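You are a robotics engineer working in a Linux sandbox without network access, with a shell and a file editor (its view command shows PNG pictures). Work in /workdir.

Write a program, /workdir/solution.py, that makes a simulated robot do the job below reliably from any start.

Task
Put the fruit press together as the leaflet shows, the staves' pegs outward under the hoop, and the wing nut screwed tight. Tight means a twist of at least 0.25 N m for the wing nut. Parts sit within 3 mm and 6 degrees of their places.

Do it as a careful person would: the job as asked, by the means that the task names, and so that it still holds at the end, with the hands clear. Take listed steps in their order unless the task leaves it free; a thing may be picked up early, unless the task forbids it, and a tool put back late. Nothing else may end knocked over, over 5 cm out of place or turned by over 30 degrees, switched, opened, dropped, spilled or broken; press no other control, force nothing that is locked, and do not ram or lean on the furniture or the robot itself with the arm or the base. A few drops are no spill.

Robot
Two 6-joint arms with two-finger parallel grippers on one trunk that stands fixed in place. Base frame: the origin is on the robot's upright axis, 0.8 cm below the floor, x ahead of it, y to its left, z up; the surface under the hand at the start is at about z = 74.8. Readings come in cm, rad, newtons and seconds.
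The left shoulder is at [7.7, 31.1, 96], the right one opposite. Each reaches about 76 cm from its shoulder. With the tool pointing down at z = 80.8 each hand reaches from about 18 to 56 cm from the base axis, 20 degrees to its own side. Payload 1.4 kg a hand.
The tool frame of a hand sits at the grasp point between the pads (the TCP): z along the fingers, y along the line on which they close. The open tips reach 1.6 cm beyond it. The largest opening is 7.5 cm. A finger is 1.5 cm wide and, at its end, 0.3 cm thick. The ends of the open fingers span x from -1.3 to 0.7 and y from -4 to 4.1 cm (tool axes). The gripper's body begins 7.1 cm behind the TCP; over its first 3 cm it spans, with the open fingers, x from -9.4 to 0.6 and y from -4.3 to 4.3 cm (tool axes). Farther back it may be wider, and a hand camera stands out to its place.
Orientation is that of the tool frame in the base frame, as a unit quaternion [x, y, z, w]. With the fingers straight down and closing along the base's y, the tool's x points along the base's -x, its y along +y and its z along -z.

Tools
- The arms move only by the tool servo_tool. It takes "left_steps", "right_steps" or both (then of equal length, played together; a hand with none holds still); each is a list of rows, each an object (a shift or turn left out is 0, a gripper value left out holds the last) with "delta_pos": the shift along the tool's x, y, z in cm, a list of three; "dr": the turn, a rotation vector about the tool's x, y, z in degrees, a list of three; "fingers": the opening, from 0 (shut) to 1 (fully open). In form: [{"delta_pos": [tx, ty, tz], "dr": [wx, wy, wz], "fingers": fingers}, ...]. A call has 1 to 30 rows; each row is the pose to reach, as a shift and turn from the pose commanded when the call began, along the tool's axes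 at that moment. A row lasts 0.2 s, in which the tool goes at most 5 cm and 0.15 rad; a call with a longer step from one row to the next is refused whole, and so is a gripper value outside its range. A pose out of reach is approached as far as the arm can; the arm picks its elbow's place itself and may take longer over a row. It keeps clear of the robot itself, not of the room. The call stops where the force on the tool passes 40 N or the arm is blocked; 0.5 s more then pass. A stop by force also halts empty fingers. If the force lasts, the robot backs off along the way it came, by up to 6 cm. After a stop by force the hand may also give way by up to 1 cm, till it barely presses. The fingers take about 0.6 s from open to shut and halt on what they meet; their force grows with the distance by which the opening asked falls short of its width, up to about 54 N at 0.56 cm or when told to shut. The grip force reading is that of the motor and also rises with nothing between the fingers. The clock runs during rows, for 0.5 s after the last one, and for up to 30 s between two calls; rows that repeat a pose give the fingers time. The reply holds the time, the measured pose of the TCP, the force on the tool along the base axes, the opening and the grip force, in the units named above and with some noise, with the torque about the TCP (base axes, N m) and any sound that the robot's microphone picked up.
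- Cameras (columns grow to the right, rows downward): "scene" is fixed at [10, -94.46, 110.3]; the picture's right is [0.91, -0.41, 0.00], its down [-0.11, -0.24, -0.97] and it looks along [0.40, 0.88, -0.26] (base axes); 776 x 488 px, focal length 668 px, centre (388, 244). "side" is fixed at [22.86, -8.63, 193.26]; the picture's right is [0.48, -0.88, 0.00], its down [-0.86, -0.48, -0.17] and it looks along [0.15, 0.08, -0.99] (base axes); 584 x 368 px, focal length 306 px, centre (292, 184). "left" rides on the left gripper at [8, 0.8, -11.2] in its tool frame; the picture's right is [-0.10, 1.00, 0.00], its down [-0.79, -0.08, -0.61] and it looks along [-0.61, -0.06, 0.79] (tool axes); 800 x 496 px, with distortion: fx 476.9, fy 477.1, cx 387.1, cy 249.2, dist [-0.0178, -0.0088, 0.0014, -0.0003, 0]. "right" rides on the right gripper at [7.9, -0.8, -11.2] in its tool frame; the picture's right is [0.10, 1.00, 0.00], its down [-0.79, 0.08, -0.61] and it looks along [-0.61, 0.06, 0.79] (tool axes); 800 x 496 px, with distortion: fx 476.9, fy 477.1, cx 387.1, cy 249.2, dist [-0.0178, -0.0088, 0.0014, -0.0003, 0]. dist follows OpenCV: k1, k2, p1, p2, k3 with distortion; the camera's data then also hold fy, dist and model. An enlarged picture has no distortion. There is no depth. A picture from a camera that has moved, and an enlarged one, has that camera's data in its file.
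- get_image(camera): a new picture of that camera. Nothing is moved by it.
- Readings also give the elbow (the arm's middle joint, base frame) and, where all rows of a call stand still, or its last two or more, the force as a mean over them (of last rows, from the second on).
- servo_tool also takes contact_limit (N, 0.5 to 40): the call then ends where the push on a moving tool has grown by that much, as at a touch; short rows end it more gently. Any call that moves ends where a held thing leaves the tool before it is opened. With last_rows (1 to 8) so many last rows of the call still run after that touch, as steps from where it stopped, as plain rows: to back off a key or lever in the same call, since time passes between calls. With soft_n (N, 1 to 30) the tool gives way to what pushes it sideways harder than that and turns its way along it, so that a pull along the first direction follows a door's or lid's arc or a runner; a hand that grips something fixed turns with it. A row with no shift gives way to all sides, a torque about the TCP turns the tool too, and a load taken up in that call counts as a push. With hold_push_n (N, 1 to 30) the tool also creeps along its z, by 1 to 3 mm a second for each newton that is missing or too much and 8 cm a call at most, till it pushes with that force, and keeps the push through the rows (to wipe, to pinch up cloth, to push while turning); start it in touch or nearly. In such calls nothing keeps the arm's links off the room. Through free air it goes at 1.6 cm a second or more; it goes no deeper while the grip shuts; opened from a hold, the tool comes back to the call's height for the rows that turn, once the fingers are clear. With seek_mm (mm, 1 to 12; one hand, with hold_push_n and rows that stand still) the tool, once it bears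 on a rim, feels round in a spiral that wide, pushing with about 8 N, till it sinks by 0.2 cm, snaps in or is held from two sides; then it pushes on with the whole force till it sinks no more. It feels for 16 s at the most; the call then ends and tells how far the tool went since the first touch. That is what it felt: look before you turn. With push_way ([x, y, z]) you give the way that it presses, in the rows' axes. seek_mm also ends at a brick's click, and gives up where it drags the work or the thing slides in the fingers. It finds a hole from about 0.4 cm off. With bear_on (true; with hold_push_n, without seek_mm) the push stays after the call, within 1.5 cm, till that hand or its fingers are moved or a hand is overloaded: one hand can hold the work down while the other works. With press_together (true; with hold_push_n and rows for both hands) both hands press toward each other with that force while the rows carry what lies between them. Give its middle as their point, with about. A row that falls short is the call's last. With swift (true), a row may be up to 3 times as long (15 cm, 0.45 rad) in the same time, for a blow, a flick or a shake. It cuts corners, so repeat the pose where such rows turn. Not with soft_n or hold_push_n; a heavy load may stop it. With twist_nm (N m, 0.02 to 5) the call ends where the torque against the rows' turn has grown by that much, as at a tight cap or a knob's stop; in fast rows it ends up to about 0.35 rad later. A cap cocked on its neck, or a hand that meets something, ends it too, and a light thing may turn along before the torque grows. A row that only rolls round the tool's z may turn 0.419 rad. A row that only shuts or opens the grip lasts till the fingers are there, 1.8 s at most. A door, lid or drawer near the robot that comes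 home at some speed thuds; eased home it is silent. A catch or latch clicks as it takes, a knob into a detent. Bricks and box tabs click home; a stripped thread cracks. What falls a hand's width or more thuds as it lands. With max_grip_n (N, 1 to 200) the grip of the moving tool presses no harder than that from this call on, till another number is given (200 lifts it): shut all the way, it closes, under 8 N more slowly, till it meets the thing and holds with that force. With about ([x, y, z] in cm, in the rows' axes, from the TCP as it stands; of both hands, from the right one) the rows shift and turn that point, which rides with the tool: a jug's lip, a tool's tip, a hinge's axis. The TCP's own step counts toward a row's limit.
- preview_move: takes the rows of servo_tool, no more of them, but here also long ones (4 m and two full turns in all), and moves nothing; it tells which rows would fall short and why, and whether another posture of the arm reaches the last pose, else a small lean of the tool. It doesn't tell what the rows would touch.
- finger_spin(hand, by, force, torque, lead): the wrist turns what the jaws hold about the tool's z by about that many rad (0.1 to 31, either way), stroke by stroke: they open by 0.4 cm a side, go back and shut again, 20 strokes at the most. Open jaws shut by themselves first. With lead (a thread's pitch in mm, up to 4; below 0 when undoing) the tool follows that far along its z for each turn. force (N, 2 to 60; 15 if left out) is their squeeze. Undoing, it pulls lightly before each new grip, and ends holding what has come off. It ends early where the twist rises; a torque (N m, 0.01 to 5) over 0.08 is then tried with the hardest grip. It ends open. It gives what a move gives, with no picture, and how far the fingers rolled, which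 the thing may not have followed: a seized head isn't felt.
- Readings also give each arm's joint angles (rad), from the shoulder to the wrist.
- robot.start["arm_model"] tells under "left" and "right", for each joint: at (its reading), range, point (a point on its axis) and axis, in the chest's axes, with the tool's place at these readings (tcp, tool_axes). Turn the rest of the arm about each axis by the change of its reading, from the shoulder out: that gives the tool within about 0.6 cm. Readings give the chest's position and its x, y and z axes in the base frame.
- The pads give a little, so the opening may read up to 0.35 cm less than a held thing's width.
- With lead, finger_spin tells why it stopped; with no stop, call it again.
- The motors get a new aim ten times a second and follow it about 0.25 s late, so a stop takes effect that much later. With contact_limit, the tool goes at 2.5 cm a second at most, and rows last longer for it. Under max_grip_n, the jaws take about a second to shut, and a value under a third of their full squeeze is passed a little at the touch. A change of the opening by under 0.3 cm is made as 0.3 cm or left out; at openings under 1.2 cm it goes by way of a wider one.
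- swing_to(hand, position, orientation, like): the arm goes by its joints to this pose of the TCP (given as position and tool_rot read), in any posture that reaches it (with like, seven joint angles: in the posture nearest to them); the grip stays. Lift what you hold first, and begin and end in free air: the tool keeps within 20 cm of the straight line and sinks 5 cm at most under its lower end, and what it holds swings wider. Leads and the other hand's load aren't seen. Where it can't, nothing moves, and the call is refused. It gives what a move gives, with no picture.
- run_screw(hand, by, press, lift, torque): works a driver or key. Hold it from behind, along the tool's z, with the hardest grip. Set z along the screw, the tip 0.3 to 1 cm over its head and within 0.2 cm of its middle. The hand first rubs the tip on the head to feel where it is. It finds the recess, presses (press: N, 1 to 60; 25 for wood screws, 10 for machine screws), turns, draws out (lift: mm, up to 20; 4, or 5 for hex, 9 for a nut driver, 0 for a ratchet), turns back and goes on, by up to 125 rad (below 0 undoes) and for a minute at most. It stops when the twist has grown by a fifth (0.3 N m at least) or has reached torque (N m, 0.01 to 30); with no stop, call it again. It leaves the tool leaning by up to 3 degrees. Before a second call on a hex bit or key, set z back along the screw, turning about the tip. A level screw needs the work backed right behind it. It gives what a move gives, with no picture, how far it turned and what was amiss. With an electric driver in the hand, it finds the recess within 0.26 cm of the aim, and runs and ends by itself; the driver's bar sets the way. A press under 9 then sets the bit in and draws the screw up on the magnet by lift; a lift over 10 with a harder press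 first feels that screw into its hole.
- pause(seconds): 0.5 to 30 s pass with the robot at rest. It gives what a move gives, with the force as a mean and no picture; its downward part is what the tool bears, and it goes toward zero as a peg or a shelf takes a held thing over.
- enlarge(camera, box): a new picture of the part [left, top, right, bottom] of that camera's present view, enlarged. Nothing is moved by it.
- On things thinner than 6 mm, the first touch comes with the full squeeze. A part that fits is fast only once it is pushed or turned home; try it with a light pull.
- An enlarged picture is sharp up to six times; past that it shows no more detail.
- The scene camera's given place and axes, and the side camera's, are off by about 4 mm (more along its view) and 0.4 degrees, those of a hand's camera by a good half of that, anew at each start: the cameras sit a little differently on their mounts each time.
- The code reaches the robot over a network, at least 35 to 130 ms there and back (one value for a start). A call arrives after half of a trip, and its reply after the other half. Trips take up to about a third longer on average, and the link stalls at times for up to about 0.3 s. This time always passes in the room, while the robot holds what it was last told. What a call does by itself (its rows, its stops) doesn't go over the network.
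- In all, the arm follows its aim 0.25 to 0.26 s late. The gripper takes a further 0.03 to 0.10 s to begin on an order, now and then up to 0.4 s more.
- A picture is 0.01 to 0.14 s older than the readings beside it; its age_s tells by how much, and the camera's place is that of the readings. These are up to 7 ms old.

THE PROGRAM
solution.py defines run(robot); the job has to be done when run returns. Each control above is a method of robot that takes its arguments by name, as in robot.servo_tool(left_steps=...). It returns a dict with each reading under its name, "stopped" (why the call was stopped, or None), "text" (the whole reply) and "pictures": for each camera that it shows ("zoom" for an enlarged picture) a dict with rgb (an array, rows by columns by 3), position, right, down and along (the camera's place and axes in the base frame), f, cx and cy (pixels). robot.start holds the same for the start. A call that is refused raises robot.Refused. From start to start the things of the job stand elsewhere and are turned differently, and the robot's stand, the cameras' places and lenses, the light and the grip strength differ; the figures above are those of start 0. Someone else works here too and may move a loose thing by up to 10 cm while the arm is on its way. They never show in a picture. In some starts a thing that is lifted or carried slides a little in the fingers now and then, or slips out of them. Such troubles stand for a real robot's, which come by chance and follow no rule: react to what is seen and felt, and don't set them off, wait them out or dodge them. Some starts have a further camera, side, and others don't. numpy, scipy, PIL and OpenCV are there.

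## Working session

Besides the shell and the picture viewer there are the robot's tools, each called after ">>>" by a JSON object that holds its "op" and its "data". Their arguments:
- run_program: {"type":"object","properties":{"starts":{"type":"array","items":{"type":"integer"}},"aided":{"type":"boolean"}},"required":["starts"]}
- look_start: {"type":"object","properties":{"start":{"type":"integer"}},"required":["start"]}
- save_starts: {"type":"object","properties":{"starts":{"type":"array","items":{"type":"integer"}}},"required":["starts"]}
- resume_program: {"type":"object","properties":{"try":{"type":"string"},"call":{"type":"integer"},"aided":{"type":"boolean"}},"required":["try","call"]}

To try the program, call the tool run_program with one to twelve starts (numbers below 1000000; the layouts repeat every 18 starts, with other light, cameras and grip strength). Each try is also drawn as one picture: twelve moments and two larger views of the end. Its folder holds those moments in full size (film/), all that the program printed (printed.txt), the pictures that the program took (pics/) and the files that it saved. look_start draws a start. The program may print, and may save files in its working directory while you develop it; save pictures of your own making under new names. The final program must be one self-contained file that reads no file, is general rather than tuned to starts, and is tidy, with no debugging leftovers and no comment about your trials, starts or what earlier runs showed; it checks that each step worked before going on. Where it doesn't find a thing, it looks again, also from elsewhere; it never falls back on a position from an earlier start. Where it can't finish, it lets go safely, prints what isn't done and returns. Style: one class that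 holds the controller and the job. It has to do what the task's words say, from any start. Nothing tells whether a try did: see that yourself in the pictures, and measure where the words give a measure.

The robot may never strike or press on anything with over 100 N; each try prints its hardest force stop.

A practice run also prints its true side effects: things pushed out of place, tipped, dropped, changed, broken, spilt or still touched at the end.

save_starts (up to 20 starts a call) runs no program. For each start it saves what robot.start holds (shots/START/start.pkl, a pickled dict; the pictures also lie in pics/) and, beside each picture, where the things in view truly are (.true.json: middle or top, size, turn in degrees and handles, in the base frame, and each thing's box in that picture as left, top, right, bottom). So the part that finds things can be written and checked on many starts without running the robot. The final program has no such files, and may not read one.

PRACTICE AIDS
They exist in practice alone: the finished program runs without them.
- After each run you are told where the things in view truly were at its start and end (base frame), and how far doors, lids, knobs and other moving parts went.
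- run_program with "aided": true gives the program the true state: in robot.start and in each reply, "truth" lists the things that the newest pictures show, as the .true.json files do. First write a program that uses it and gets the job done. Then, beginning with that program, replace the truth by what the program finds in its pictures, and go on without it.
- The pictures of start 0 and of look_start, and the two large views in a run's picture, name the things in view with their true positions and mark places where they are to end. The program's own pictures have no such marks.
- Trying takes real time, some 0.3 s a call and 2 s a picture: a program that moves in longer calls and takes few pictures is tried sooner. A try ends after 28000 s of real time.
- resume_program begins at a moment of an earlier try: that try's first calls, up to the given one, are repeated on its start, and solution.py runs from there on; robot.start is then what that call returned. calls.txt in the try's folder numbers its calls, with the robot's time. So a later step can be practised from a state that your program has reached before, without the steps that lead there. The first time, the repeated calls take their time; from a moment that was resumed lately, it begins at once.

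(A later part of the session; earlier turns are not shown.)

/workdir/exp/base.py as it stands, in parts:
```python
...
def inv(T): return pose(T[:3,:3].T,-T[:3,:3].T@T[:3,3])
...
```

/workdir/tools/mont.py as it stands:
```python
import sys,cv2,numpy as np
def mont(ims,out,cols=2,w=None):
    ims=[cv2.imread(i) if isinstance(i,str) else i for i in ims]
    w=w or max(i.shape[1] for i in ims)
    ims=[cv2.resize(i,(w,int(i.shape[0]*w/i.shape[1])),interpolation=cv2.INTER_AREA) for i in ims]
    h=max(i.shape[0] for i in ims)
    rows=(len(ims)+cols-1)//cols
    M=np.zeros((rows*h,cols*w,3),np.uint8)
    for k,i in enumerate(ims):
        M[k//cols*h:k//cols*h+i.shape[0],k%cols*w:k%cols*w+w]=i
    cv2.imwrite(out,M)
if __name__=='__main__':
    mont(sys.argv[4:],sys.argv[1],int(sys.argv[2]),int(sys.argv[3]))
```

```bash
cd /workdir && cat exp/shapes0.py exp/params.json exp/base.py tools/lib.py tools/truth.py
```

```text
def pan_shape(p):
    g=SimpleNamespace(**p)
    s=[lathe([(g.ro2,g.zb),(g.ro,g.zr),(g.ri,g.zr),(g.ri2,g.zf)],64,RED),
       lathe([(g.rs,g.zf),(g.rs,g.zs-.12),(g.rs-.12,g.zs)],16,STEEL),
       box((-g.ribl,g.ribl),(-g.ribw,g.ribw),(g.zf,g.ribz),RED),
       box((-g.spo,g.spo),(-g.spl,-9.3),(g.spb,g.spf),RED)]
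    s+=[box((k*g.spi,k*g.spo),(-g.spl,-9.3),(g.spf,g.spt),RED) for k in(-1,1)]
    for k in range(8):
        T=turn(k*np.pi/4)
        n=lambda x,y: tuple(apply(turn(np.pi/4),[x,y,0])[:2])
        s+=[placed(T,box(xs,(-g.sl,g.sl),(g.zf,g.zo),MIRROR,STEEL)) for xs in((g.a0,g.a1),(g.a2,g.a3))]
        t=np.tan(np.pi/8)
        s.append(placed(T,prism([(g.a0,g.sl),(g.a3,g.sl),(g.a3,g.a3*t),n(g.a3,-g.sl),n(g.a0,-g.sl)],g.zf,g.zo,MIRROR,STEEL)))
    return make_shape(s,.4)
def stave_shape(p):
    g=SimpleNamespace(**p)
    def ring(w,t,z,c,d):
        return [(w,t-d,z),(w-c,t,z),(c-w,t,z),(-w,t-d,z),(-w,d-t,z),(c-w,-t,z),(w-c,-t,z),(w,d-t,z)]
    return make_shape([loft([ring(g.w,g.t,-5,g.c,g.d),ring(g.w,g.t,g.zc,g.c,g.d),ring(g.wt,g.tt,g.zt,g.c*.8,g.d*.4)],OAK),
        placed(pose((0,0,g.pz),rot([np.pi/2,0,0])),lathe([(g.pr,g.t),(g.pr,g.pl)],12,BLACK))])
def plate_shape(p):
    g=SimpleNamespace(**p)
    a0=np.arcsin(g.y0/g.r)
    out=[(g.r*np.cos(a),g.r*np.sin(a)) for a in np.linspace(a0,np.pi-a0,25)]+[(-g.nw,g.y0),(-g.nw,g.ny),(g.nw,g.ny),(g.nw,g.y0)]
    T=pose((0,-2.6,-1.8))
    return make_shape([placed(T,prism(out,0,g.h,DARKWOOD)),placed(T,box((-g.hw,g.hw),(g.hy0,g.hy1),(g.h,g.ht),DARKWOOD))])
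def beech_shape(p):
    g=SimpleNamespace(**p); return make_shape([box((-g.x,g.x),(-g.y,g.y),(-2,g.z),BEECH)])
def drilled_shape(p):
    g=SimpleNamespace(**p)
    out=[(g.r*np.cos(a),g.r*np.sin(a)) for a in np.linspace(np.pi/2,-np.pi/2,11)]+[(0,-g.y),(g.x,-g.y),(g.x,g.y),(0,g.y)]
    return make_shape([placed(turn(a),prism(out,-1.8,g.z,BEECH)) for a in(0,np.pi)])
def disc_shape(p):
    g=SimpleNamespace(**p); return make_shape([lathe([(g.ri,-.6),(g.r,-.6),(g.r,g.z-.1),(g.r-.1,g.z),(g.ri,g.z)],36,BLACK,True)],.2)
def hoop_shape(p):
    g=SimpleNamespace(**p); return make_shape([lathe([(g.ri,-.8),(g.r,-.8),(g.r,g.z),(g.ri,g.z)],64,MIRROR,True)]+[box((k*6.9,k*g.l),(-g.w,g.w),(g.z0,g.z1),MIRROR,STEEL) for k in(-1,1)],.35)
def nut_shape(p):
    g=SimpleNamespace(**p)
    wing=loft([[(g.x0,y,g.b0),(g.x1,y,g.b1),(g.x2,y,g.t1),(g.x0,y,g.t0)] for y in(-g.w,g.w)],RED)
    return make_shape([lathe([(g.ri,-1),(g.r,-1),(g.r,g.z-.2),(g.r-.2,g.z),(g.ri,g.z)],24,RED,True),wing,placed(turn(np.pi),wing)],.2)
def rack_shape(p):
    g=SimpleNamespace(**p)
    ys=[-g.y,-g.sy-g.sw,-g.sy+g.sw,g.sy-g.sw,g.sy+g.sw,g.y]
    xs=[-g.x]+[g.px*k+s*g.sl for k in(-1.5,-.5,.5,1.5) for s in(-1,1)]+[g.x]
    s=[box((-g.x,g.x),ys[i:i+2],(0,g.h),OAK) for i in(0,2,4)]+[box(xs[j:j+2],ys[i:i+2],(0,g.h),OAK) for i in(1,3) for j in range(0,10,2)]
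    return make_shape(s+[box((1-g.x,g.x-1),(1-g.y,g.y-1),(0,.4),OAK)],.5)
MAKERS=dict(pan=pan_shape,stave=stave_shape,plate=plate_shape,beech=beech_shape,drilled=drilled_shape,disc=disc_shape,hoop=hoop_shape,nut=nut_shape,rack=rack_shape)
PARAMS=dict(
 pan=dict(ro=9.6,ro2=9.4,ri=9.2,ri2=9.0,zb=2.4,zr=4.4,zf=3.0,rs=.6,zs=15.,ribl=4.6,ribw=.15,ribz=3.9,spo=1.6,spi=1.25,spl=12.2,spb=2.7,spf=3.1,spt=4.4,sl=2.0,zo=4.5,a0=5.1,a1=5.4,a2=6.65,a3=6.95),
 stave=dict(w=1.9,t=.5,c=.3,d=.25,zc=4.4,wt=1.6,tt=.2,zt=5.,pz=2.,pr=.35,pl=1.4),
 plate=dict(r=4.9,y0=.3,nw=.75,ny=.85,h=1.4,hw=.65,hy0=1.3,hy1=4.3,ht=3.6),
 beech=dict(x=1.1,y=3.5,z=2.), drilled=dict(x=4.,y=1.7,z=1.8,r=.75), disc=dict(r=2.7,ri=.7,z=.6),
 hoop=dict(r=7.,ri=6.7,z=.8,l=9.6,w=.6,z0=-.8,z1=.8),
 nut=dict(ri=.6,r=1.45,z=1.2,x0=1.2,x1=4.5,x2=4.5,b0=-.5,b1=.6,t0=1.,t1=2.,w=.5),
 rack=dict(x=13.,y=6.5,h=1.8,sy=4.,sw=.65,sl=2.05,px=6.2))
KIND={'press pan':'pan','oak stave':'stave','steel hoop':'hoop','half plate':'plate','beech block':'beech','drilled block':'drilled','iron disc':'disc'}
def grip_shape(p,width=7.5,side=1):
    g=SimpleNamespace(**p); s=[]; w=width/2+g.dy
    for k in(-1,1):
        s.append(loft([[(x0,k*w,z),(x1,k*w,z),(x1,k*(w+t),z),(x0,k*(w+t),z)] for z,x0,x1,t in
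          [(g.z0,g.b0,g.f0,g.t0),(1.2,g.b1,g.f1,g.t1),(-1.,g.b2,g.f1,g.t2),(-4.6,g.b3,g.f1,g.t3),(-5.6,-9.2,g.f1,g.t4),(g.z5,-9.3,g.f1,g.t5)]],BLACK))
    s.append(box((-9.4,g.bx),(-4.3,4.3),(-9.,g.bz),BLACK))
    s.append(box((-.6,g.f1),(-side*(w+2),side*(g.rl-w)),(-7.1,g.rz),BLACK))
    return make_shape(s,.12)
MAKERS['grip']=grip_shape
PARAMS['grip']=dict(dy=0.05,z0=1.6,f0=.5,t0=.2,f1=.6,t1=.3,t2=.6,t3=1.9,t4=2.2,z5=-6.3,t5=2.2,bx=.1,bz=-7.6,rl=3.5,rz=-6.3,b0=-.9,b1=-1.4,b2=-3.,b3=-6.2)
{"pan": {"ro": 9.6, "ro2": 9.3618221671374, "ri": 9.223679482774017, "ri2": 9.104263868367115, "zb": 2.4696129614650006, "zr": 4.1080266321910415, "zf": 2.8936681897131673, "rs": 0.5966535505738073, "zs": 14.875649991555548, "ribl": 4.564014736827927, "ribw": 0.040118660834987184, "ribz": 3.867031628319943, "spo": 1.6451323632486716, "spi": 1.3612017287478184, "spl": 12.152325867088237, "spb": 2.474586295214, "spf": 2.821687396672736, "spt": 3.8597804720683526, "sl": 1.9156539012024794, "zo": 4.297490284611139, "a0": 4.984576872828354, "a1": 5.312253544063369, "a2": 6.35753586897132, "a3": 6.687666058681409}, "stave": {"w": 1.8959879897651044, "t": 0.5010328614324929, "c": -0.0005588695885979565, "d": -0.002130575961493611, "zc": 4.302856269049923, "wt": 1.6516226176977058, "tt": 0.28513484193966826, "zt": 4.844455226934827, "pz": 1.662358958587619, "pr": 0.33440210908857126, "pl": 1.3172875520555505}, "plate": {"r": 4.865051576433337, "y0": 0.24600915239373108, "nw": 0.7351136211302577, "ny": 0.7274959619351579, "h": 1.3339301216220445, "hw": 0.6674234458844839, "hy0": 1.3554181068985185, "hy1": 4.242334942033631, "ht": 3.4863523587417604}, "beech": {"x": 1.077009843349386, "y": 3.4550768198077564, "z": 1.8504418249332397}, "drilled": {"x": 3.9745963583327644, "y": 1.6911478343433597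, "z": 1.6976532677758334, "r": 0.674368749273515}, "disc": {"r": 2.6929124149284003, "ri": 0.6403382229996956, "z": 0.500415808295853}, "hoop": {"r": 7.042048922383997, "ri": 6.6746593293626555, "z": 0.7634024218256114, "l": 9.55835796753689, "w": 0.6842988927862897, "z0": -0.7930371409088337, "z1": 0.7121574348512314}, "nut": {"ri": 0.6, "r": 1.45, "z": 1.2, "x0": 1.2, "x1": 4.5, "x2": 4.5, "b0": -0.5, "b1": 0.6, "t0": 1.0, "t1": 2.0, "w": 0.5}, "rack": {"x": 13.0, "y": 6.5, "h": 1.8, "sy": 4.0, "sw": 0.65, "sl": 2.05, "px": 6.2}, "grip": {"dy": 0.06192730627361957, "z0": 1.7689779973196664, "f0": 0.4398639515251683, "t0": 0.24834023483772277, "f1": 0.6385545521769598, "t1": 0.23406751347743782, "t2": 0.5863683308782335, "t3": 2.0638686974436773, "t4": 2.4177709699998586, "z5": -6.3, "t5": 2.231355946873034, "bx": 0.1, "bz": -7.6, "rl": 3.385080638831862, "rz": -6.3527817064761685, "b0": -0.6061339835493778, "b1": -1.3029792357648369, "b2": -2.7876416305302785, "b3": -5.150135386994386}}import numpy as np, pickle, time, os, sys, cv2
from scipy.spatial.transform import Rotation as Rot
np.set_printoptions(precision=3,suppress=True,linewidth=200)
def rot(v): return cv2.Rodrigues(np.asarray(v,float))[0]
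def rotvec(R): return Rot.from_matrix(R).as_rotvec()
def pose(R=None,p=(0,0,0)):
    T=np.eye(4); T[:3,3]=p
    if R is not None: T[:3,:3]=R
    return T
def inv(T): return pose(T[:3,:3].T,-T[:3,:3].T@T[:3,3])
DOWN=np.diag([-1.,1,-1])
J=[0,1,3,4,5,6]
class Arm:
    def __init__(s,start,h):
        m=start['arm_model'][h]; s.h=h
        s.q0=np.array(m['at'])[J]; s.lim=np.array(m['range'])[J]
        c=np.array([0,0,96.])
        s.P=np.array(m['point'])[J]+c; s.A=np.array(m['axis'])[J]; s.A/=np.linalg.norm(s.A,axis=1)[:,None]
        u,_,vt=np.linalg.svd(np.array(m['tool_axes']).T)
        s.T0=pose(u@vt,np.array(m['tcp'])+c)
    def fk(s,q,jac=False):
        T=np.eye(4); A=[];P=[]
        for i in range(6):
            A.append(T[:3,:3]@s.A[i]); P.append(T[:3,:3]@s.P[i]+T[:3,3])
            R=rot(s.A[i]*(q[i]-s.q0[i])); T=T@pose(R,s.P[i]-R@s.P[i])
        T=T@s.T0
        if jac:
            A=np.array(A);P=np.array(P)
            return T,np.vstack([np.cross(A,T[:3,3]-P).T,A.T]),A,P
        return T
    def ik(s,T,q):
        q=q.copy(); W=np.array([1,1,1,20,20,20.])
        for k in range(60):
            F,Jm,_,_=s.fk(q,True)
            e=np.r_[T[:3,3]-F[:3,3],rotvec(T[:3,:3]@F[:3,:3].T)]*W
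            if np.linalg.norm(e)<1e-4: return q
            Jm=Jm*W[:,None]
            d=np.linalg.solve(Jm.T@Jm+np.eye(6)*.05,Jm.T@e)
            d*=min(1,.3/np.abs(d).max())
            q=np.clip(q+d,s.lim[:,0]+.02,s.lim[:,1]-.02)
        return None
def rd(r,h): return pose(Rot.from_quat(r[h+'_tool_rot']).as_matrix(),r[h+'_position'])
def rq(r,h): return np.array(r[h+'_joint angles'])[J]
def row(T0,T,f=None):
    D=inv(T0)@T
    d={'delta_pos':D[:3,3].tolist(),'dr':np.degrees(rotvec(D[:3,:3])).tolist()}
    if f is not None: d['fingers']=f
    return d
class Ex:
    def __init__(s,robot):
        s.robot=robot; s.r=robot.start
        s.arm={h:Arm(robot.start,h) for h in('left','right')}
        s.qc={h:s.arm[h].q0.copy() for h in s.arm}
        s.log=[]
    def goq(s,h,q,f=None,hold=0,step=1.0,**kw):
        a=s.arm[h]; q0=s.qc[h]; T0=a.fk(q0)
        for n in range(1,200):
            Ts=[a.fk(q0+(q-q0)*k/n) for k in range(n+1)]
            if all(np.linalg.norm(A[:3,3]-B[:3,3])<4.5*step and np.linalg.norm(rotvec(A[:3,:3].T@B[:3,:3]))<.13*step for A,B in zip(Ts,Ts[1:])): break
        Ts=Ts[1:]+[Ts[-1]]*hold
        while Ts:
            c,Ts=Ts[:20],Ts[20:]
            s.r=s.robot.servo_tool(**{h+'_steps':[row(T0,T,f) for T in c]},**kw); T0=c[-1]
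            if s.r['stopped']: print('STOP',s.r['stopped'])
        s.qc[h]=q.copy()
        return s.r
    def go(s,h,T,**kw):
        q=s.arm[h].ik(T,s.qc[h])
        if q is None: print('no ik',T[:3,3]); return None
        return s.goq(h,q,**kw)
import sys,os,pickle,json,time
sys.path.insert(0,'/workdir/tools')
for f in('a_head','b_mesh','d_vision'): exec(open(f'/workdir/src/{f}.py').read())
exec(open('/workdir/exp/shapes0.py').read())
from mont import mont
np.set_printoptions(precision=3,suppress=True,linewidth=200)
def overlay(view,bodies,scale=1):
    im=cv2.cvtColor(np.clip(view.smooth,0,255).astype(np.uint8),cv2.COLOR_RGB2BGR)
    im=cv2.resize(im,None,fx=scale,fy=scale,interpolation=cv2.INTER_CUBIC)
    d=render(view,bodies)
    for k,b in enumerate(bodies):
        e=visible_edges(view,d,b,k)
        for p in e.pixels: cv2.circle(im,tuple(np.rint(((p+.5)*scale-.5)*16).astype(int)),12,(255,255,0),-1,cv2.LINE_AA,4)
    return im
def truth_bodies(T,S):
    B=[]
    for t in T:
        k=KIND[t['name']]; P=pose(t['centre'])@turn(t['yaw']*DEG)
        if k=='pan': P=P@pose((0,1.3,-7.5))
        if k=='stave': P=P@pose((0,.45,0))
        B.append(SimpleNamespace(kind=k,shape=S[k],pose=P,prior=P.copy()))
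    return B
def rd(r,h): return pose(r[h+'_position'],Rotation.from_quat(r[h+'_tool_rot']).as_matrix())
def mount(st,h): return inverse(rd(st,h))@make_view(st['pictures'][h]).pose
def info(*s): return np.diag(1/np.array(s,float)**2)
def mkview(pic,fallback=None):
    v=make_view(pic); c=table_colour(v)
    v.colours-=c if c is not None else np.array([4.5,-.2,-.2],np.float32)
    return v
def bundle(scenes,free,schedule,verbose=True,sig=.3):
    """scenes: list of (view, bodies); view.cam: shared block with pose, prior, trust; bodies: pose, prior, trust, kind, args"""
    blocks={}
    for v,B in scenes:
        for o in [v.cam]+B:
            if getattr(o,'trust',None) is not None: blocks.setdefault(id(o),(len(blocks),o))
    names=[(k,n) for k in free for n in free[k]]; N=6*len(blocks); M=N+len(names)
    P0={k:dict(v) for k,v in PARAMS.items()}
    for reach,blur in schedule:
        cache={}
        def shp(b):
            key=(b.kind,getattr(b,'args',()))
            if key not in cache:
                s=MAKERS[b.kind](PARAMS[b.kind],*key[1]); D=[]
                for n in free.get(b.kind,[]):
                    e=MAKERS[b.kind]({**PARAMS[b.kind],n:PARAMS[b.kind][n]+1e-4},*key[1]).ends
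                    D.append((e[s.edge,0]+s.along[:,None]*(e[s.edge,1]-e[s.edge,0])-s.points)/1e-4)
                s.D=np.array(D); cache[key]=s
            return cache[key]
        H=np.zeros((M,M)); g=np.zeros(M); tot=[0,0,0]
        for v,B in scenes:
            v.pose=v.cam.pose
            for b in B:
                b.shape=shp(b)
                if hasattr(b,'rel'): b.pose=v.pose@b.rel
            d=render(v,B); v.stat=[0,0]
            for k,b in enumerate(B):
                if hasattr(b,'rel'): continue
                e=visible_edges(v,d,b,k)
                if len(e.points)<5: continue
                z=getattr(v,'zoom',1)
                find_steps(v,e,int(reach*z)); m,w,Jb,Jc=edge_terms(v,b,e,blur*z)
                Js=[];ix=[]
                if b.kind=='grip': w=w*(~e.own.all(1))*(e.points[:,2]>-6.5)
                for o,Jo in((b,Jb),(v.cam,Jc)):
                    if id(o) in blocks: Js.append(Jo); ix+=list(range(6*blocks[id(o)][0],6*blocks[id(o)][0]+6))
                if b.kind in free:
                    Js.append(np.einsum('pnj,nj->np',b.shape.D[:,e.index],Jb[:,:3]@b.pose[:3,:3])); ix+=[N+names.index((b.kind,n)) for n in free[b.kind]]
                tot[0]+=len(w); tot[1]+=w.sum(); tot[2]+=(w*m*m).sum(); v.stat[0]+=len(w); v.stat[1]+=w.sum()
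                if not Js: continue
                Jm=np.hstack(Js); w=w/(max(blur,1.5)*z)**2
                H[np.ix_(ix,ix)]+=Jm.T@(Jm*w[:,None]); g[ix]+=Jm.T@(w*m)
        for i,o in blocks.values():
            s=slice(6*i,6*i+6); o.H=H[s,s].copy(); H[s,s]+=o.trust; g[s]+=o.trust@difference(o.prior,o.pose)
        for i,(k,n) in enumerate(names): H[N+i,N+i]+=1/sig**2; g[N+i]+=(P0[k][n]-PARAMS[k][n])/sig**2
        x=np.linalg.solve(H,g)
        for i,o in blocks.values(): o.pose=nudged(o.pose,x[6*i:6*i+6])
        for i,(k,n) in enumerate(names): PARAMS[k][n]+=float(x[N+i])
        if verbose: print(reach,blur,tot[0],round(tot[1]/tot[0],3),round((tot[2]/tot[1])**.5,3),end=' | ',flush=True)
    for v,B in scenes: v.pose=v.cam.pose
def block(P,*s): return SimpleNamespace(pose=P.copy(),prior=P.copy(),trust=info(*s))
def save_params(): json.dump(PARAMS,open('/workdir/exp/params.json','w'))
def show_params(*ks):
    for k in ks: print('\n',k,{n:round(x,2) for n,x in PARAMS[k].items()})
if os.path.exists('/workdir/exp/params.json'):
    for k,v in json.load(open('/workdir/exp/params.json')).items(): PARAMS[k].update(v)
import json,glob
def truth(i):
    T={}
    for f in glob.glob(f'/workdir/shots/{i}/pics/*.true.json'):
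        for t in json.load(open(f))['things']:
            T[(t['name'],tuple(t['centre']))]=t
    return sorted(T.values(),key=lambda t:t['name'])
```

```bash
cd /workdir && ls runs/009_start9/pics runs/002_start0/pics | head -60; cat exp/fit_arm.py; cat exp/e5.py; python3 -c "
import pickle,numpy as np
s=pickle.load(open('shots/0/start.pkl','rb'))
print(s.keys()); print(s['arm_model']); print({k:v for k,v in s['pictures']['right'].items() if k!='rgb'})"
```

```text
runs/002_start0/pics:
000_left.json
000_left.png
000_right.json
000_right.png
000_scene.json
000_scene.png
000_side.json
000_side.png
001_zoom.json
001_zoom.png
002_zoom.json
002_zoom.png
003_zoom.json
003_zoom.png
004_zoom.json
004_zoom.png
005_zoom.json
005_zoom.png
006_zoom.json
006_zoom.png
007_zoom.json
007_zoom.png
008_zoom.json
008_zoom.png
009_zoom.json
009_zoom.png
010_zoom.json
010_zoom.png
011_zoom.json
011_zoom.png

runs/009_start9/pics:
000_left.json
000_left.png
000_right.json
000_right.png
000_scene.json
000_scene.png
000_side.json
000_side.png
002_zoom.json
002_zoom.png
003_zoom.json
003_zoom.png
004_zoom.json
004_zoom.png
007_right.json
007_right.png
009_right.json
009_right.png
012_right.json
012_right.png
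016_right.json
016_right.png
017_zoom.json
017_zoom.png
from lib import *
import types
bs=types.ModuleType('b'); exec(open('exp/base.py').read(),bs.__dict__)
from scipy.optimize import least_squares
C=pickle.load(open('exp/cams.pkl','rb'))
def tau(a,q):
    T,J,A,P=a.fk(q,True)
    ms=[(1,1.47,(P[1]+P[2])/2),(2,.98,(P[2]+P[3])/2),(3,.47,(P[3]+P[4])/2),(4,.4,P[5]),(5,.7,apply(T,[-4.4,0,-10]))]
    return np.array([sum(m*9.81*np.cross(c-P[i],-UP)@A[i]/100 for k,m,c in ms if k>=i) for i in range(6)])
for run in(10,4,9):
    st,_=pickle.load(open(f'runs/005_start{run}/log.pkl','rb'))
    for h in HANDS:
        a=bs.Arm(st,h); X=mount(st,h); D=[]
        for c in C:
            if c[0]==run and c[1]==h and c[5][1]/c[5][0]>.47:
                q=a.ik(c[2]@inverse(X),a.q0)
                if q is not None: D.append((q,tau(a,q),c[2],c[3],c[4]))
        E=np.array([difference(d[3]@inverse(X),d[2]@inverse(X)) for d in D])*[1,1,1,57,57,57]
        print(run,h,len(D),'mean',E.mean(0).round(2),'sd',E.std(0).round(2))
        for name,sd in(('off',[.05]*6+[1e-6]*6+[.2]*3+[.004]*3+[1e-6]*12),('flex',[.05]*6+[.02]*6+[.2]*3+[.004]*3+[1e-6]*12),('back',[.05]*6+[.02]*6+[.2]*3+[.004]*3+[1e-6]*6+[.02]*6),('base',[.05]*6+[.02]*6+[.2]*3+[.004]*3+[.5]*3+[.01]*3+[.02]*6),('tool',[.05]*6+[.02]*6+[1]*3+[.05]*3+[.5]*3+[.01]*3+[.02]*6)):
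            sd=np.array(sd)
            def res(x):
                x=x*sd
                return np.array([difference(d[3],nudged(np.eye(4),np.r_[0,0,96,0,0,0])@nudged(np.eye(4),x[18:24])@pose((0,0,-96))@a.fk(d[0]+x[:6]+x[6:12]*d[1]+x[24:30]*np.tanh(d[1]/.05))@X@nudged(np.eye(4),x[12:18])) for d in D])*[1,1,1,57,57,57]
            s=least_squares(lambda x:np.r_[(res(x)/[.1,.1,.1,.2,.2,.2]).ravel(),x],np.zeros(30),loss='soft_l1',max_nfev=15)
            x=s.x*sd
            print('  ',name,'rms',res(s.x).std(0).round(2),*((('off',(x[:6]*57).round(1),'flex',(x[6:12]*57).round(2),'bl',(x[24:]*57).round(2),'\n      mount',x[12:15].round(2),(x[15:18]*57).round(2),'base',x[18:21].round(2),(x[21:24]*57).round(2))) if name=='tool' else ()))
exec(open('/workdir/exp/e2.py').read().split('def run')[0])
def run(robot):
    e=Ex(robot); h='right'; a=e.arm[h]; log=[]
    def qm(): return a.ik(rd(e.r,h),rq(e.r,h))
    e.goq('left',np.array([-.5,-.3,1.95,1.3,1.57,0]))
    log.append(robot.enlarge(camera='scene',box=[503,240,632,321]))
    log.append(robot.enlarge(camera='scene',box=[375,345,504,426]))
    log.append(robot.enlarge(camera='scene',box=[540,135,669,216]))
    # the nut from close by
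    for j6 in(-1.6,0,1.6):
        R=rot([0,0,j6])@DOWN
        e.go(h,pose(R,np.array([41.5,-39.5,88])+R[:,0]*3),hold=3); log.append(robot.get_image(camera=h))
    e.go(h,pose(DOWN,[36,-30,98]))
    e.go(h,pose(rot([0,-.55,0])@DOWN,[55,-12,100]),hold=3); log.append(robot.get_image(camera=h))
    log.append(robot.enlarge(camera=h,box=[250,0,600,217]))
    pickle.dump((robot.start,log),open('log.pkl','wb'))
    band=np.array([8,22,13,20,9,14])*1e-3
    for P in([38,-25,88],[50,-30,86]):
        T=pose(rot([0,0,1.])@DOWN,P); qt=a.ik(T,e.qc[h]); Tu=T.copy(); Tu[2,3]+=1.2; qu=a.ik(Tu,qt)
        d=np.where(qt-qu>-1e-3,1,-1); qb=qt-d*np.maximum(np.abs(qt-qu),band*.8)
        print('dirs',(qt-qu)*1000)
        bias=np.zeros(6); e.goq(h,qu)
        for k in range(7):
            T0=a.fk(e.qc[h]); qs=[qb-d*band+bias]*4+[qb+(qt-qb)*s+d*band+bias for s in(.33,.67,1,1,1,1,1)]
            e.r=robot.servo_tool(right_steps=[row(T0,a.fk(q)) for q in qs]); e.qc[h]=qs[-1]
            err=qm()-qt; print(k,'dq',(err*1000).round(1),'dp',(rd(e.r,h)[:3,3]-P).round(2),e.r['right_mean force'])
            if k<3: bias-=err
        e.r=robot.pause(seconds=2); print('  pause',(rd(e.r,h)[:3,3]-P).round(2))
        for k in range(1,7):
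            Td=T.copy(); Td[2,3]-=.25*k
            e.goq(h,a.ik(Td,qt)+d*band+bias,hold=1); print('  down',(rd(e.r,h)[:3,3]-Td[:3,3]).round(2),e.r['right_contact_force'])
    T=a.fk(e.qc[h]); print(e.r['right_position'],T[:3,3],e.r['t'])
    e.r=robot.swing_to(hand=h,position=T[:3,3].tolist(),orientation=Rot.from_matrix(T[:3,:3]).as_quat().tolist(),like=e.r['right_joint angles']); print(e.r['right_position'],e.r['t'],e.r['stopped'])
    T[2,3]+=3; q=a.ik(T,qt)
    e.r=robot.swing_to(hand=h,position=T[:3,3].tolist(),orientation=Rot.from_matrix(T[:3,:3]).as_quat().tolist(),like=e.r['right_joint angles']); print(e.r['right_position'],e.r['t'],(qm()-q)*1000)
    e.qc[h]=q
    for s in(1,-1,1,-1):
        e.goq(h,q+s*np.array([1,-1,1,-1,1,1])*.06,hold=6); print((qm()-e.qc[h])*1000)
    print(robot.preview_move(right_steps=[{'delta_pos':[0,0,-5]},{'delta_pos':[0,0,-40]}]))
dict_keys(['stopped', 'text', 't', 'left_position', 'left_tool_rot', 'left_contact_force', 'left_moment', 'left_width', 'left_grasp_force', 'left_joint angles', 'left_elbow', 'right_position', 'right_tool_rot', 'right_contact_force', 'right_moment', 'right_width', 'right_grasp_force', 'right_joint angles', 'right_elbow', 'chest position', 'chest axes', 'pictures', 'arm_model'])
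{'left': {'at': [-0.56095, 0.1117, 0.0, 1.69663, 1.34059, 1.57795, -0.54664], 'range': [[-2.58309, 3.01942], [-1.53589, 2.05949], [0.0, 0.0], [0.03491, 3.05433], [-1.53589, 1.53589], [0.03491, 3.10669], [-2.05949, 2.05949]], 'point': [[6.0, 30.0, -4.09], [7.69, 31.06, 0.0], [7.69, 31.06, 0.0], [10.19, 32.63, 26.24], [31.55, 46.05, 26.3], [34.84, 48.12, 18.87], [31.46, 46.03, 15.37]], 'axis': [[0.0, 0.0, -1.0], [-0.532, 0.8468, 0.0], [0.0, 0.0, 0.0], [-0.532, 0.8468, 0.0], [-0.532, 0.8468, 0.0], [0.8467, 0.532, -0.0074], [0.0101, -0.0022, 0.9999]], 'slides': [False, False, False, False, False, False, False], 'tcp': [26.93, 45.99, 2.31], 'tool_axes': [[-0.9998, -0.0143, 0.0101], [-0.0143, 0.9999, 0.0023], [-0.0101, 0.0022, -0.9999]]}, 'right': {'at': [0.55152, 0.281, 0.0, 1.4762, 1.36939, 1.57289, 0.53564], 'range': [[-2.58309, 3.01942], [-1.53589, 2.05949], [0.0, 0.0], [0.03491, 3.05433], [-1.53589, 1.53589], [0.03491, 3.10669], [-2.05949, 2.05949]], 'point': [[6.0, -30.0, -4.09], [7.7, -28.95, 0.0], [7.7, -28.95, 0.0], [13.94, -25.11, 25.36], [35.39, -11.92, 26.72], [38.85, -9.79, 19.38], [35.54, -11.84, 15.79]], 'axis': [[0.0, 0.0, 1.0], [-0.5239, 0.8518, 0.0], [0.0, 0.0, 0.0], [-0.5239, 0.8518, 0.0], [-0.5239, 0.8518, 0.0], [-0.8517, -0.5239, -0.015], [0.0138, 0.0061, -0.9999]], 'slides': [False, False, False, False, False, False, False], 'tcp': [31.32, -11.83, 2.63], 'tool_axes': [[-0.9998, -0.0158, -0.0139], [-0.0159, 0.9999, 0.0059], [0.0138, 0.0061, -0.9999]]}}
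{'position': array([ 23.13, -12.9 , 109.76]), 'right': array([-0.1134,  0.9936,  0.004 ]), 'down': array([0.777 , 0.0862, 0.6235]), 'along': array([ 0.6191,  0.0738, -0.7818]), 'f': 476.9, 'cx': 387.1, 'cy': 249.2, 'fy': 477.1, 'dist': array([-0.0178, -0.0088,  0.0014, -0.0003,  0.    ]), 'model': 'radial', 'age_s': 0.097}
```

View /workdir/runs/002_start0/pics/007_zoom.png

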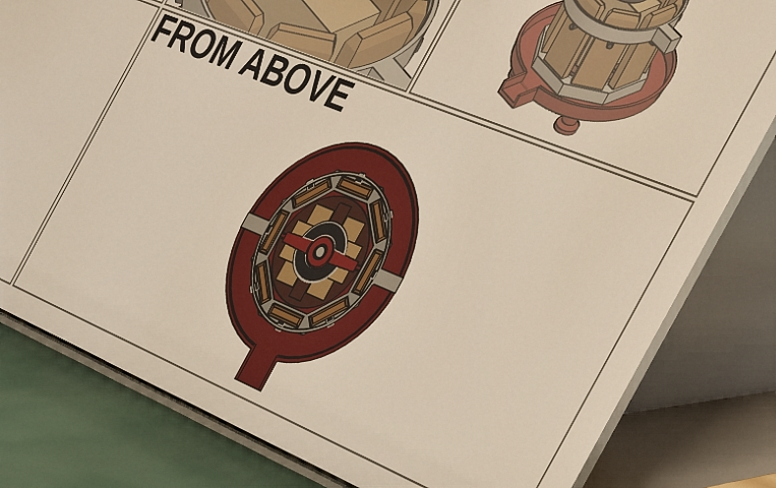

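View /workdir/start0/pics/000_scene.png

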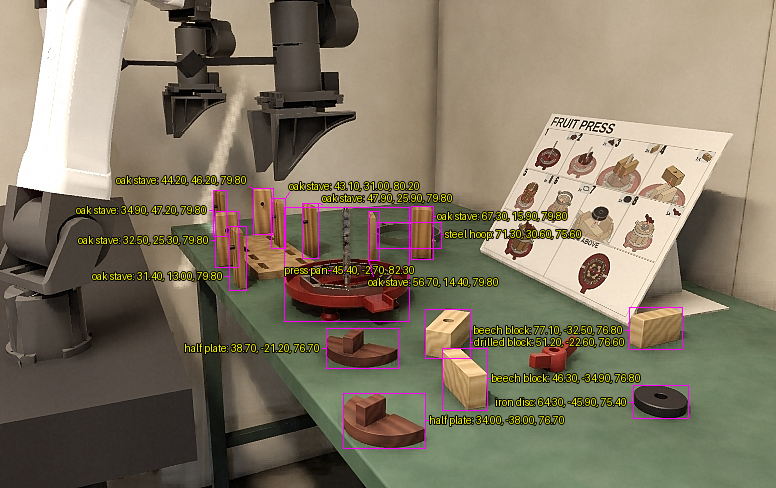

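```bash
cd /workdir && python3 tools/mont.py tmp/m.jpg 2 800 runs/009_start9/pics/002_zoom.png runs/009_start9/pics/003_zoom.png runs/009_start9/pics/007_right.png runs/009_start9/pics/009_right.png runs/009_start9/pics/012_right.png runs/009_start9/pics/017_zoom.png
```

```text
(no output)
```

View /workdir/tmp/m.jpg

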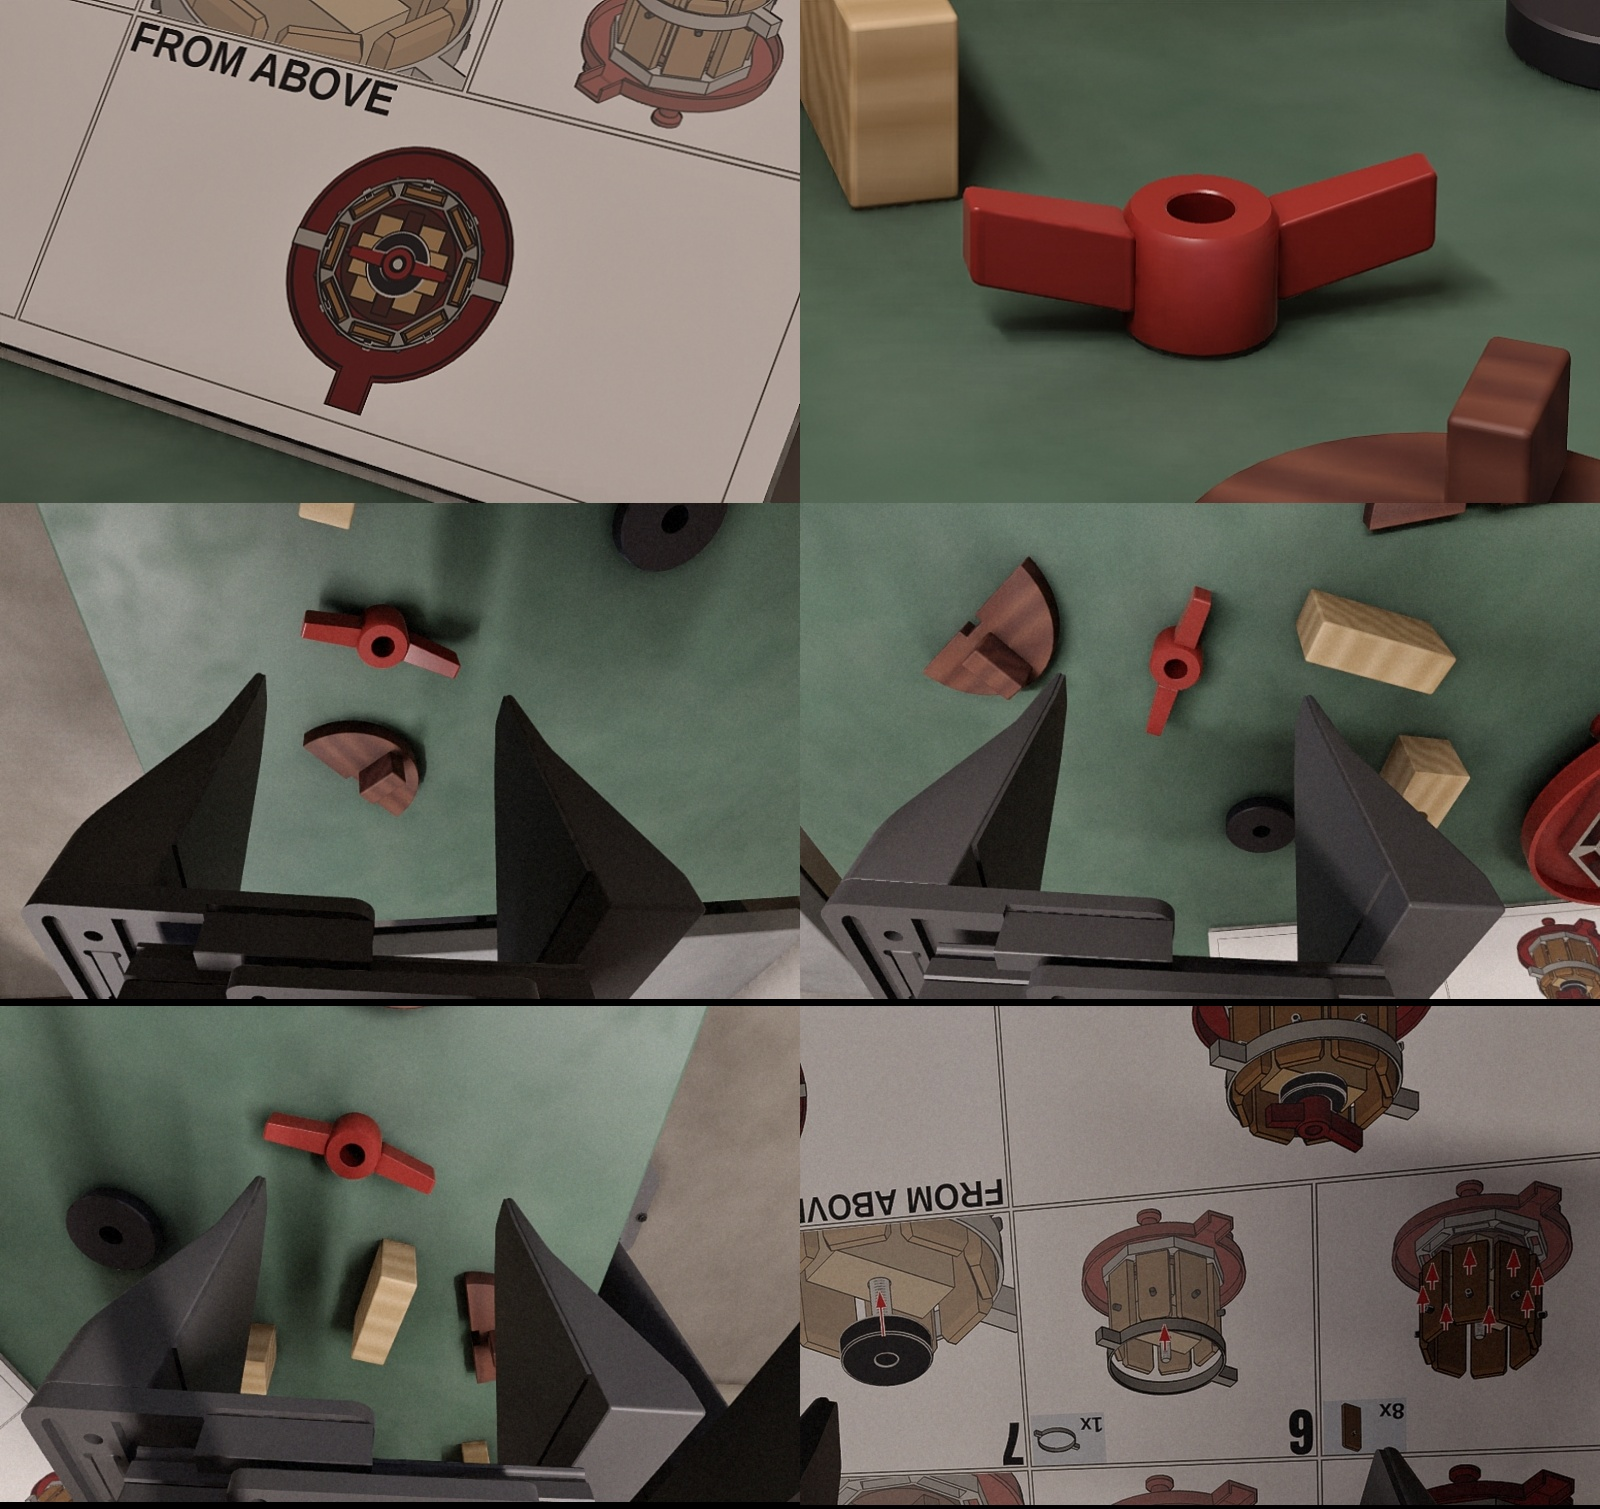

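```bash
cd /workdir && cat > tmp/rect.py <<'E'
from lib import *
st,log=pickle.load(open('runs/009_start9/log.pkl','rb'))
im=log[0]['rgb']
f=im.astype(float); m=((f[...,0]>1.6*f[...,1])|(f.sum(2)<250)).astype(np.uint8)
m[:130]=0; m[:,:250]=0; m[:,520:]=0; m[420:]=0
m=cv2.morphologyEx(m,cv2.MORPH_CLOSE,np.ones((3,3)))
n,l,s,c=cv2.connectedComponentsWithStats(m); k=1+s[1:,4].argmax()
cs=max(cv2.findContours((l==k).astype(np.uint8),cv2.RETR_EXTERNAL,cv2.CHAIN_APPROX_NONE)[0],key=len)[:,0].astype(np.float32)
keep=np.ones(len(cs),bool)
for t in(.2,.1,.05,.02,.012):
    (cx,cy),(a,b),an=cv2.fitEllipse(cs[keep]); an*=DEG
    R=np.array([[np.cos(an),-np.sin(an)],[np.sin(an),np.cos(an)]]); A=R@np.diag([a/2,b/2])@R.T
    r=np.linalg.norm((cs-(cx,cy))@np.linalg.inv(A).T,axis=1); keep=abs(r-1)<t
sp=((cs-(cx,cy))@np.linalg.inv(A).T)[r>1.15].mean(0); th=np.arctan2(sp[1],sp[0])-np.pi/2
R=np.array([[np.cos(th),-np.sin(th)],[np.sin(th),np.cos(th)]])
S=55; M=A@R/9.6/S
out=cv2.warpAffine(im,np.c_[M,np.array([cx,cy])-M@[600,600]],(1200,1200),flags=cv2.INTER_LANCZOS4|cv2.WARP_INVERSE_MAP)
out=np.clip(out*1.6,0,255).astype(np.uint8)
for k in range(-10,11):
    cv2.line(out,(600+k*S,0),(600+k*S,25),(0,0,255)); cv2.line(out,(0,600+k*S),(25,600+k*S),(0,0,255))
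cv2.imwrite('tmp/a.jpg',out[...,::-1])
E
./py tmp/rect.py
```

```text
Traceback (most recent call last):
  File "/workdir/tmp/rect.py", line 3, in <module>
    im=log[0]['rgb']
       ~~~~~~^^^^^^^
KeyError: 'rgb'
```

View /workdir/tmp/a.jpg

```text
The path /workdir/tmp/a.jpg does not exist. Please provide a valid path.
```

```bash
cd /workdir && sed -i "s/log\[0\]\['rgb'\]/log[0]['pictures']['zoom']['rgb']/" tmp/rect.py && ./py tmp/rect.py
```

```text
(no output)
```

View /workdir/tmp/a.jpg

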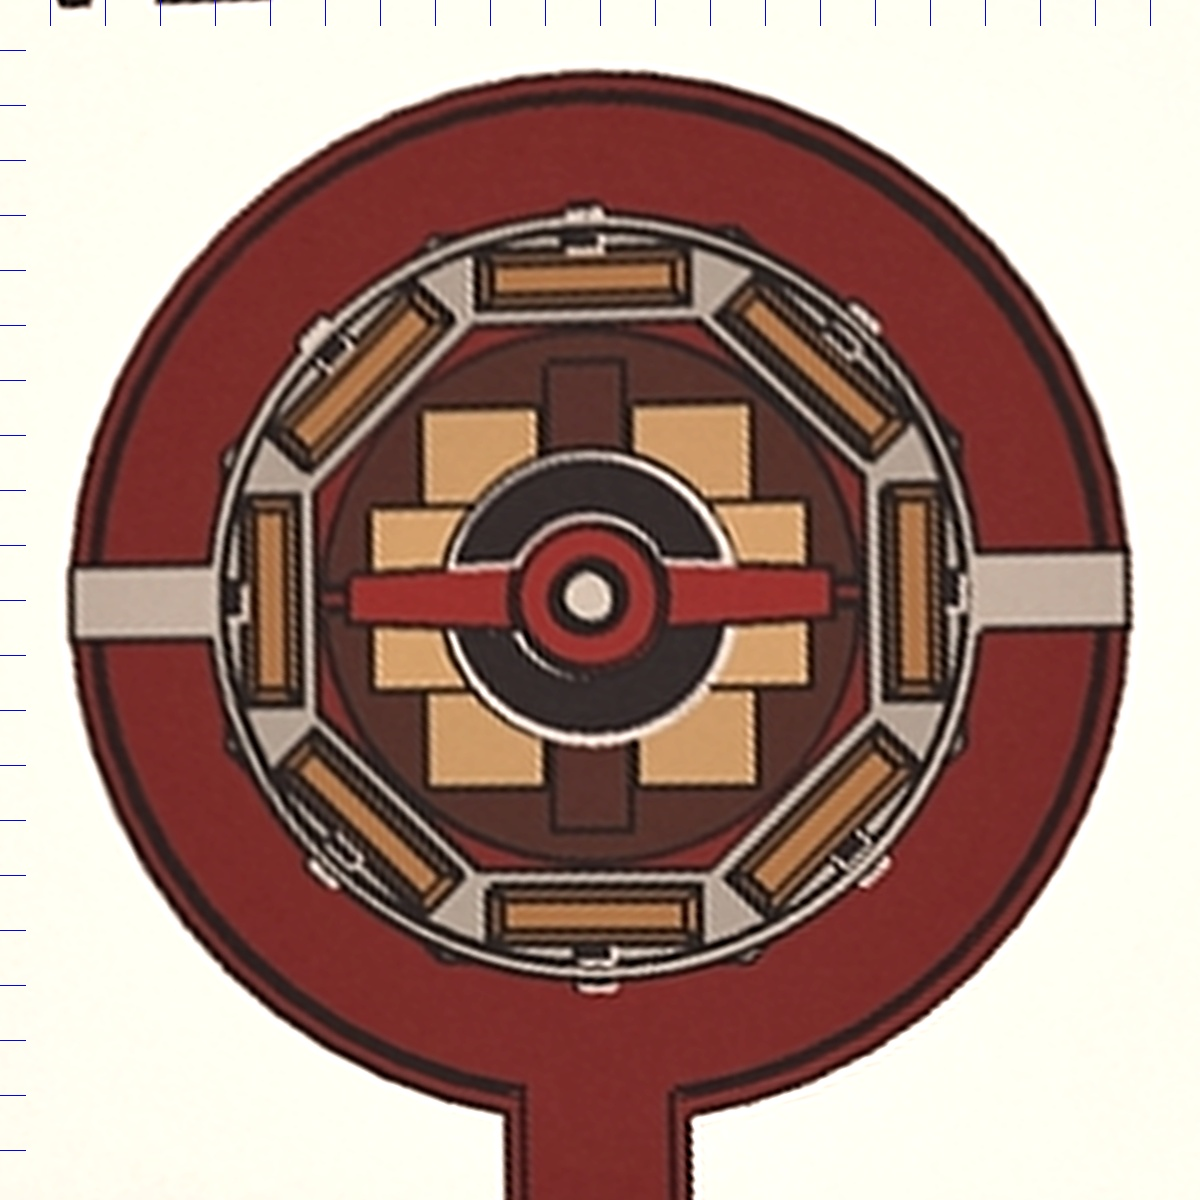

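```bash
cd /workdir && cat exp/fit_parts.py exp/e4.py; tail -n 12 runs/008_start7/printed.txt | cut -c1-260; python3 tools/mont.py tmp/m.jpg 3 600 shots/4/pics/000_side.png shots/4/pics/000_scene.png shots/9/pics/000_side.png shots/9/pics/000_scene.png shots/15/pics/000_side.png shots/15/pics/000_scene.png; ls shots/4/pics
```

```text
from lib import *
S={k:MAKERS[k](PARAMS[k]) for k in MAKERS}
sc=[]
for run in(10,4,9):
    st,log=pickle.load(open(f'runs/005_start{run}/log.pkl','rb'))
    B=truth_bodies(st['truth'],S)
    for b in B: b.trust=info(*([.04,.04] if b.kind not in('stave',) else [.1,.1]),.03,1e-4,1e-4,.006)
    cams={}
    for name,r in log:
        pic=list(r['pictures'].values())[0]; v=mkview(pic); v.run=run; v.name=name; v.read=v.pose.copy()
        if name in HANDS:
            g=SimpleNamespace(kind='grip',args=(7.49,1 if name=='right' else -1),rel=inverse(mount(st,name)))
            g.shape=grip_shape(PARAMS['grip'],*g.args); g.pose=v.pose@g.rel
            hid=render(v,[g]).face_at>0
            v.cam=block(v.pose,1,1,1,.06,.06,.06)
            aim_roughly(v,B,hid,90); v.cam.pose=v.pose
            sc.append((v,B+[g]))
        else:
            if name=='press pan' and v.pose[2,3]<170 and run==10: continue
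            v.cam=cams.setdefault(tuple(pic['position']),block(v.pose,.4,.4,.4,.007,.007,.007)); v.zoom=1.7
            sc.append((v,B))
bundle(sc,{},[(24,14)]*4+[(14,7)]*4)
FREE={k:list(PARAMS[k]) for k in KIND.values()}
FREE['pan'].remove('ro')
bundle(sc,FREE,[(10,5)]*3+[(8,3)]*5+[(5,1.5)]*5+[(4,1.)]*4)
show_params(*FREE); save_params()
print(np.array([v.stat[1]/max(1,v.stat[0]) for v,B in sc]).round(2))
pickle.dump([(v.run,v.name,v.read,v.pose,v.cam.H,v.stat) for v,B in sc],open('exp/cams.pkl','wb'))
pickle.dump({v.run:[(b.kind,b.pose) for b in B if b.kind!='grip'] for v,B in sc},open('exp/bodies.pkl','wb'))
mont([overlay(*(sc)[i]) for i in(0,3,17,61,90,140)],'tmp/a.jpg',2,776)
exec(open('/workdir/exp/e2.py').read().split('def run')[0])
def run(robot):
    e=Ex(robot); log=[]
    def pic(h):
        log.append((h,e.r,robot.get_image(camera=h)))
    for h,y in(('right',-22),('left',25)):
        e.go(h,pose(DOWN,[34,y,97]))
        for f in(1,.75,.5,.3,.14,0):
            e.goq(h,e.qc[h],f=f,hold=5); pic(h)
    h='right'
    for f,j6 in((1,-1.9),(1,-.8),(.3,.3),(.3,1.2),(.5,2.0)):
        q=e.qc[h].copy(); q[5]=j6; e.goq(h,q,f=f,hold=4)
        p=(rd(e.r,h)@[-2,0,-7,1])[:3]
        log.append(('scene',e.r,zoom(robot,'scene',p,22)))
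    pickle.dump((robot.start,log),open('log.pkl','wb'))
000_left.json
000_left.png
000_left.true.json
000_right.json
000_right.png
000_right.true.json
000_scene.json
000_scene.png
000_scene.true.json
000_side.json
000_side.png
000_side.true.json
```

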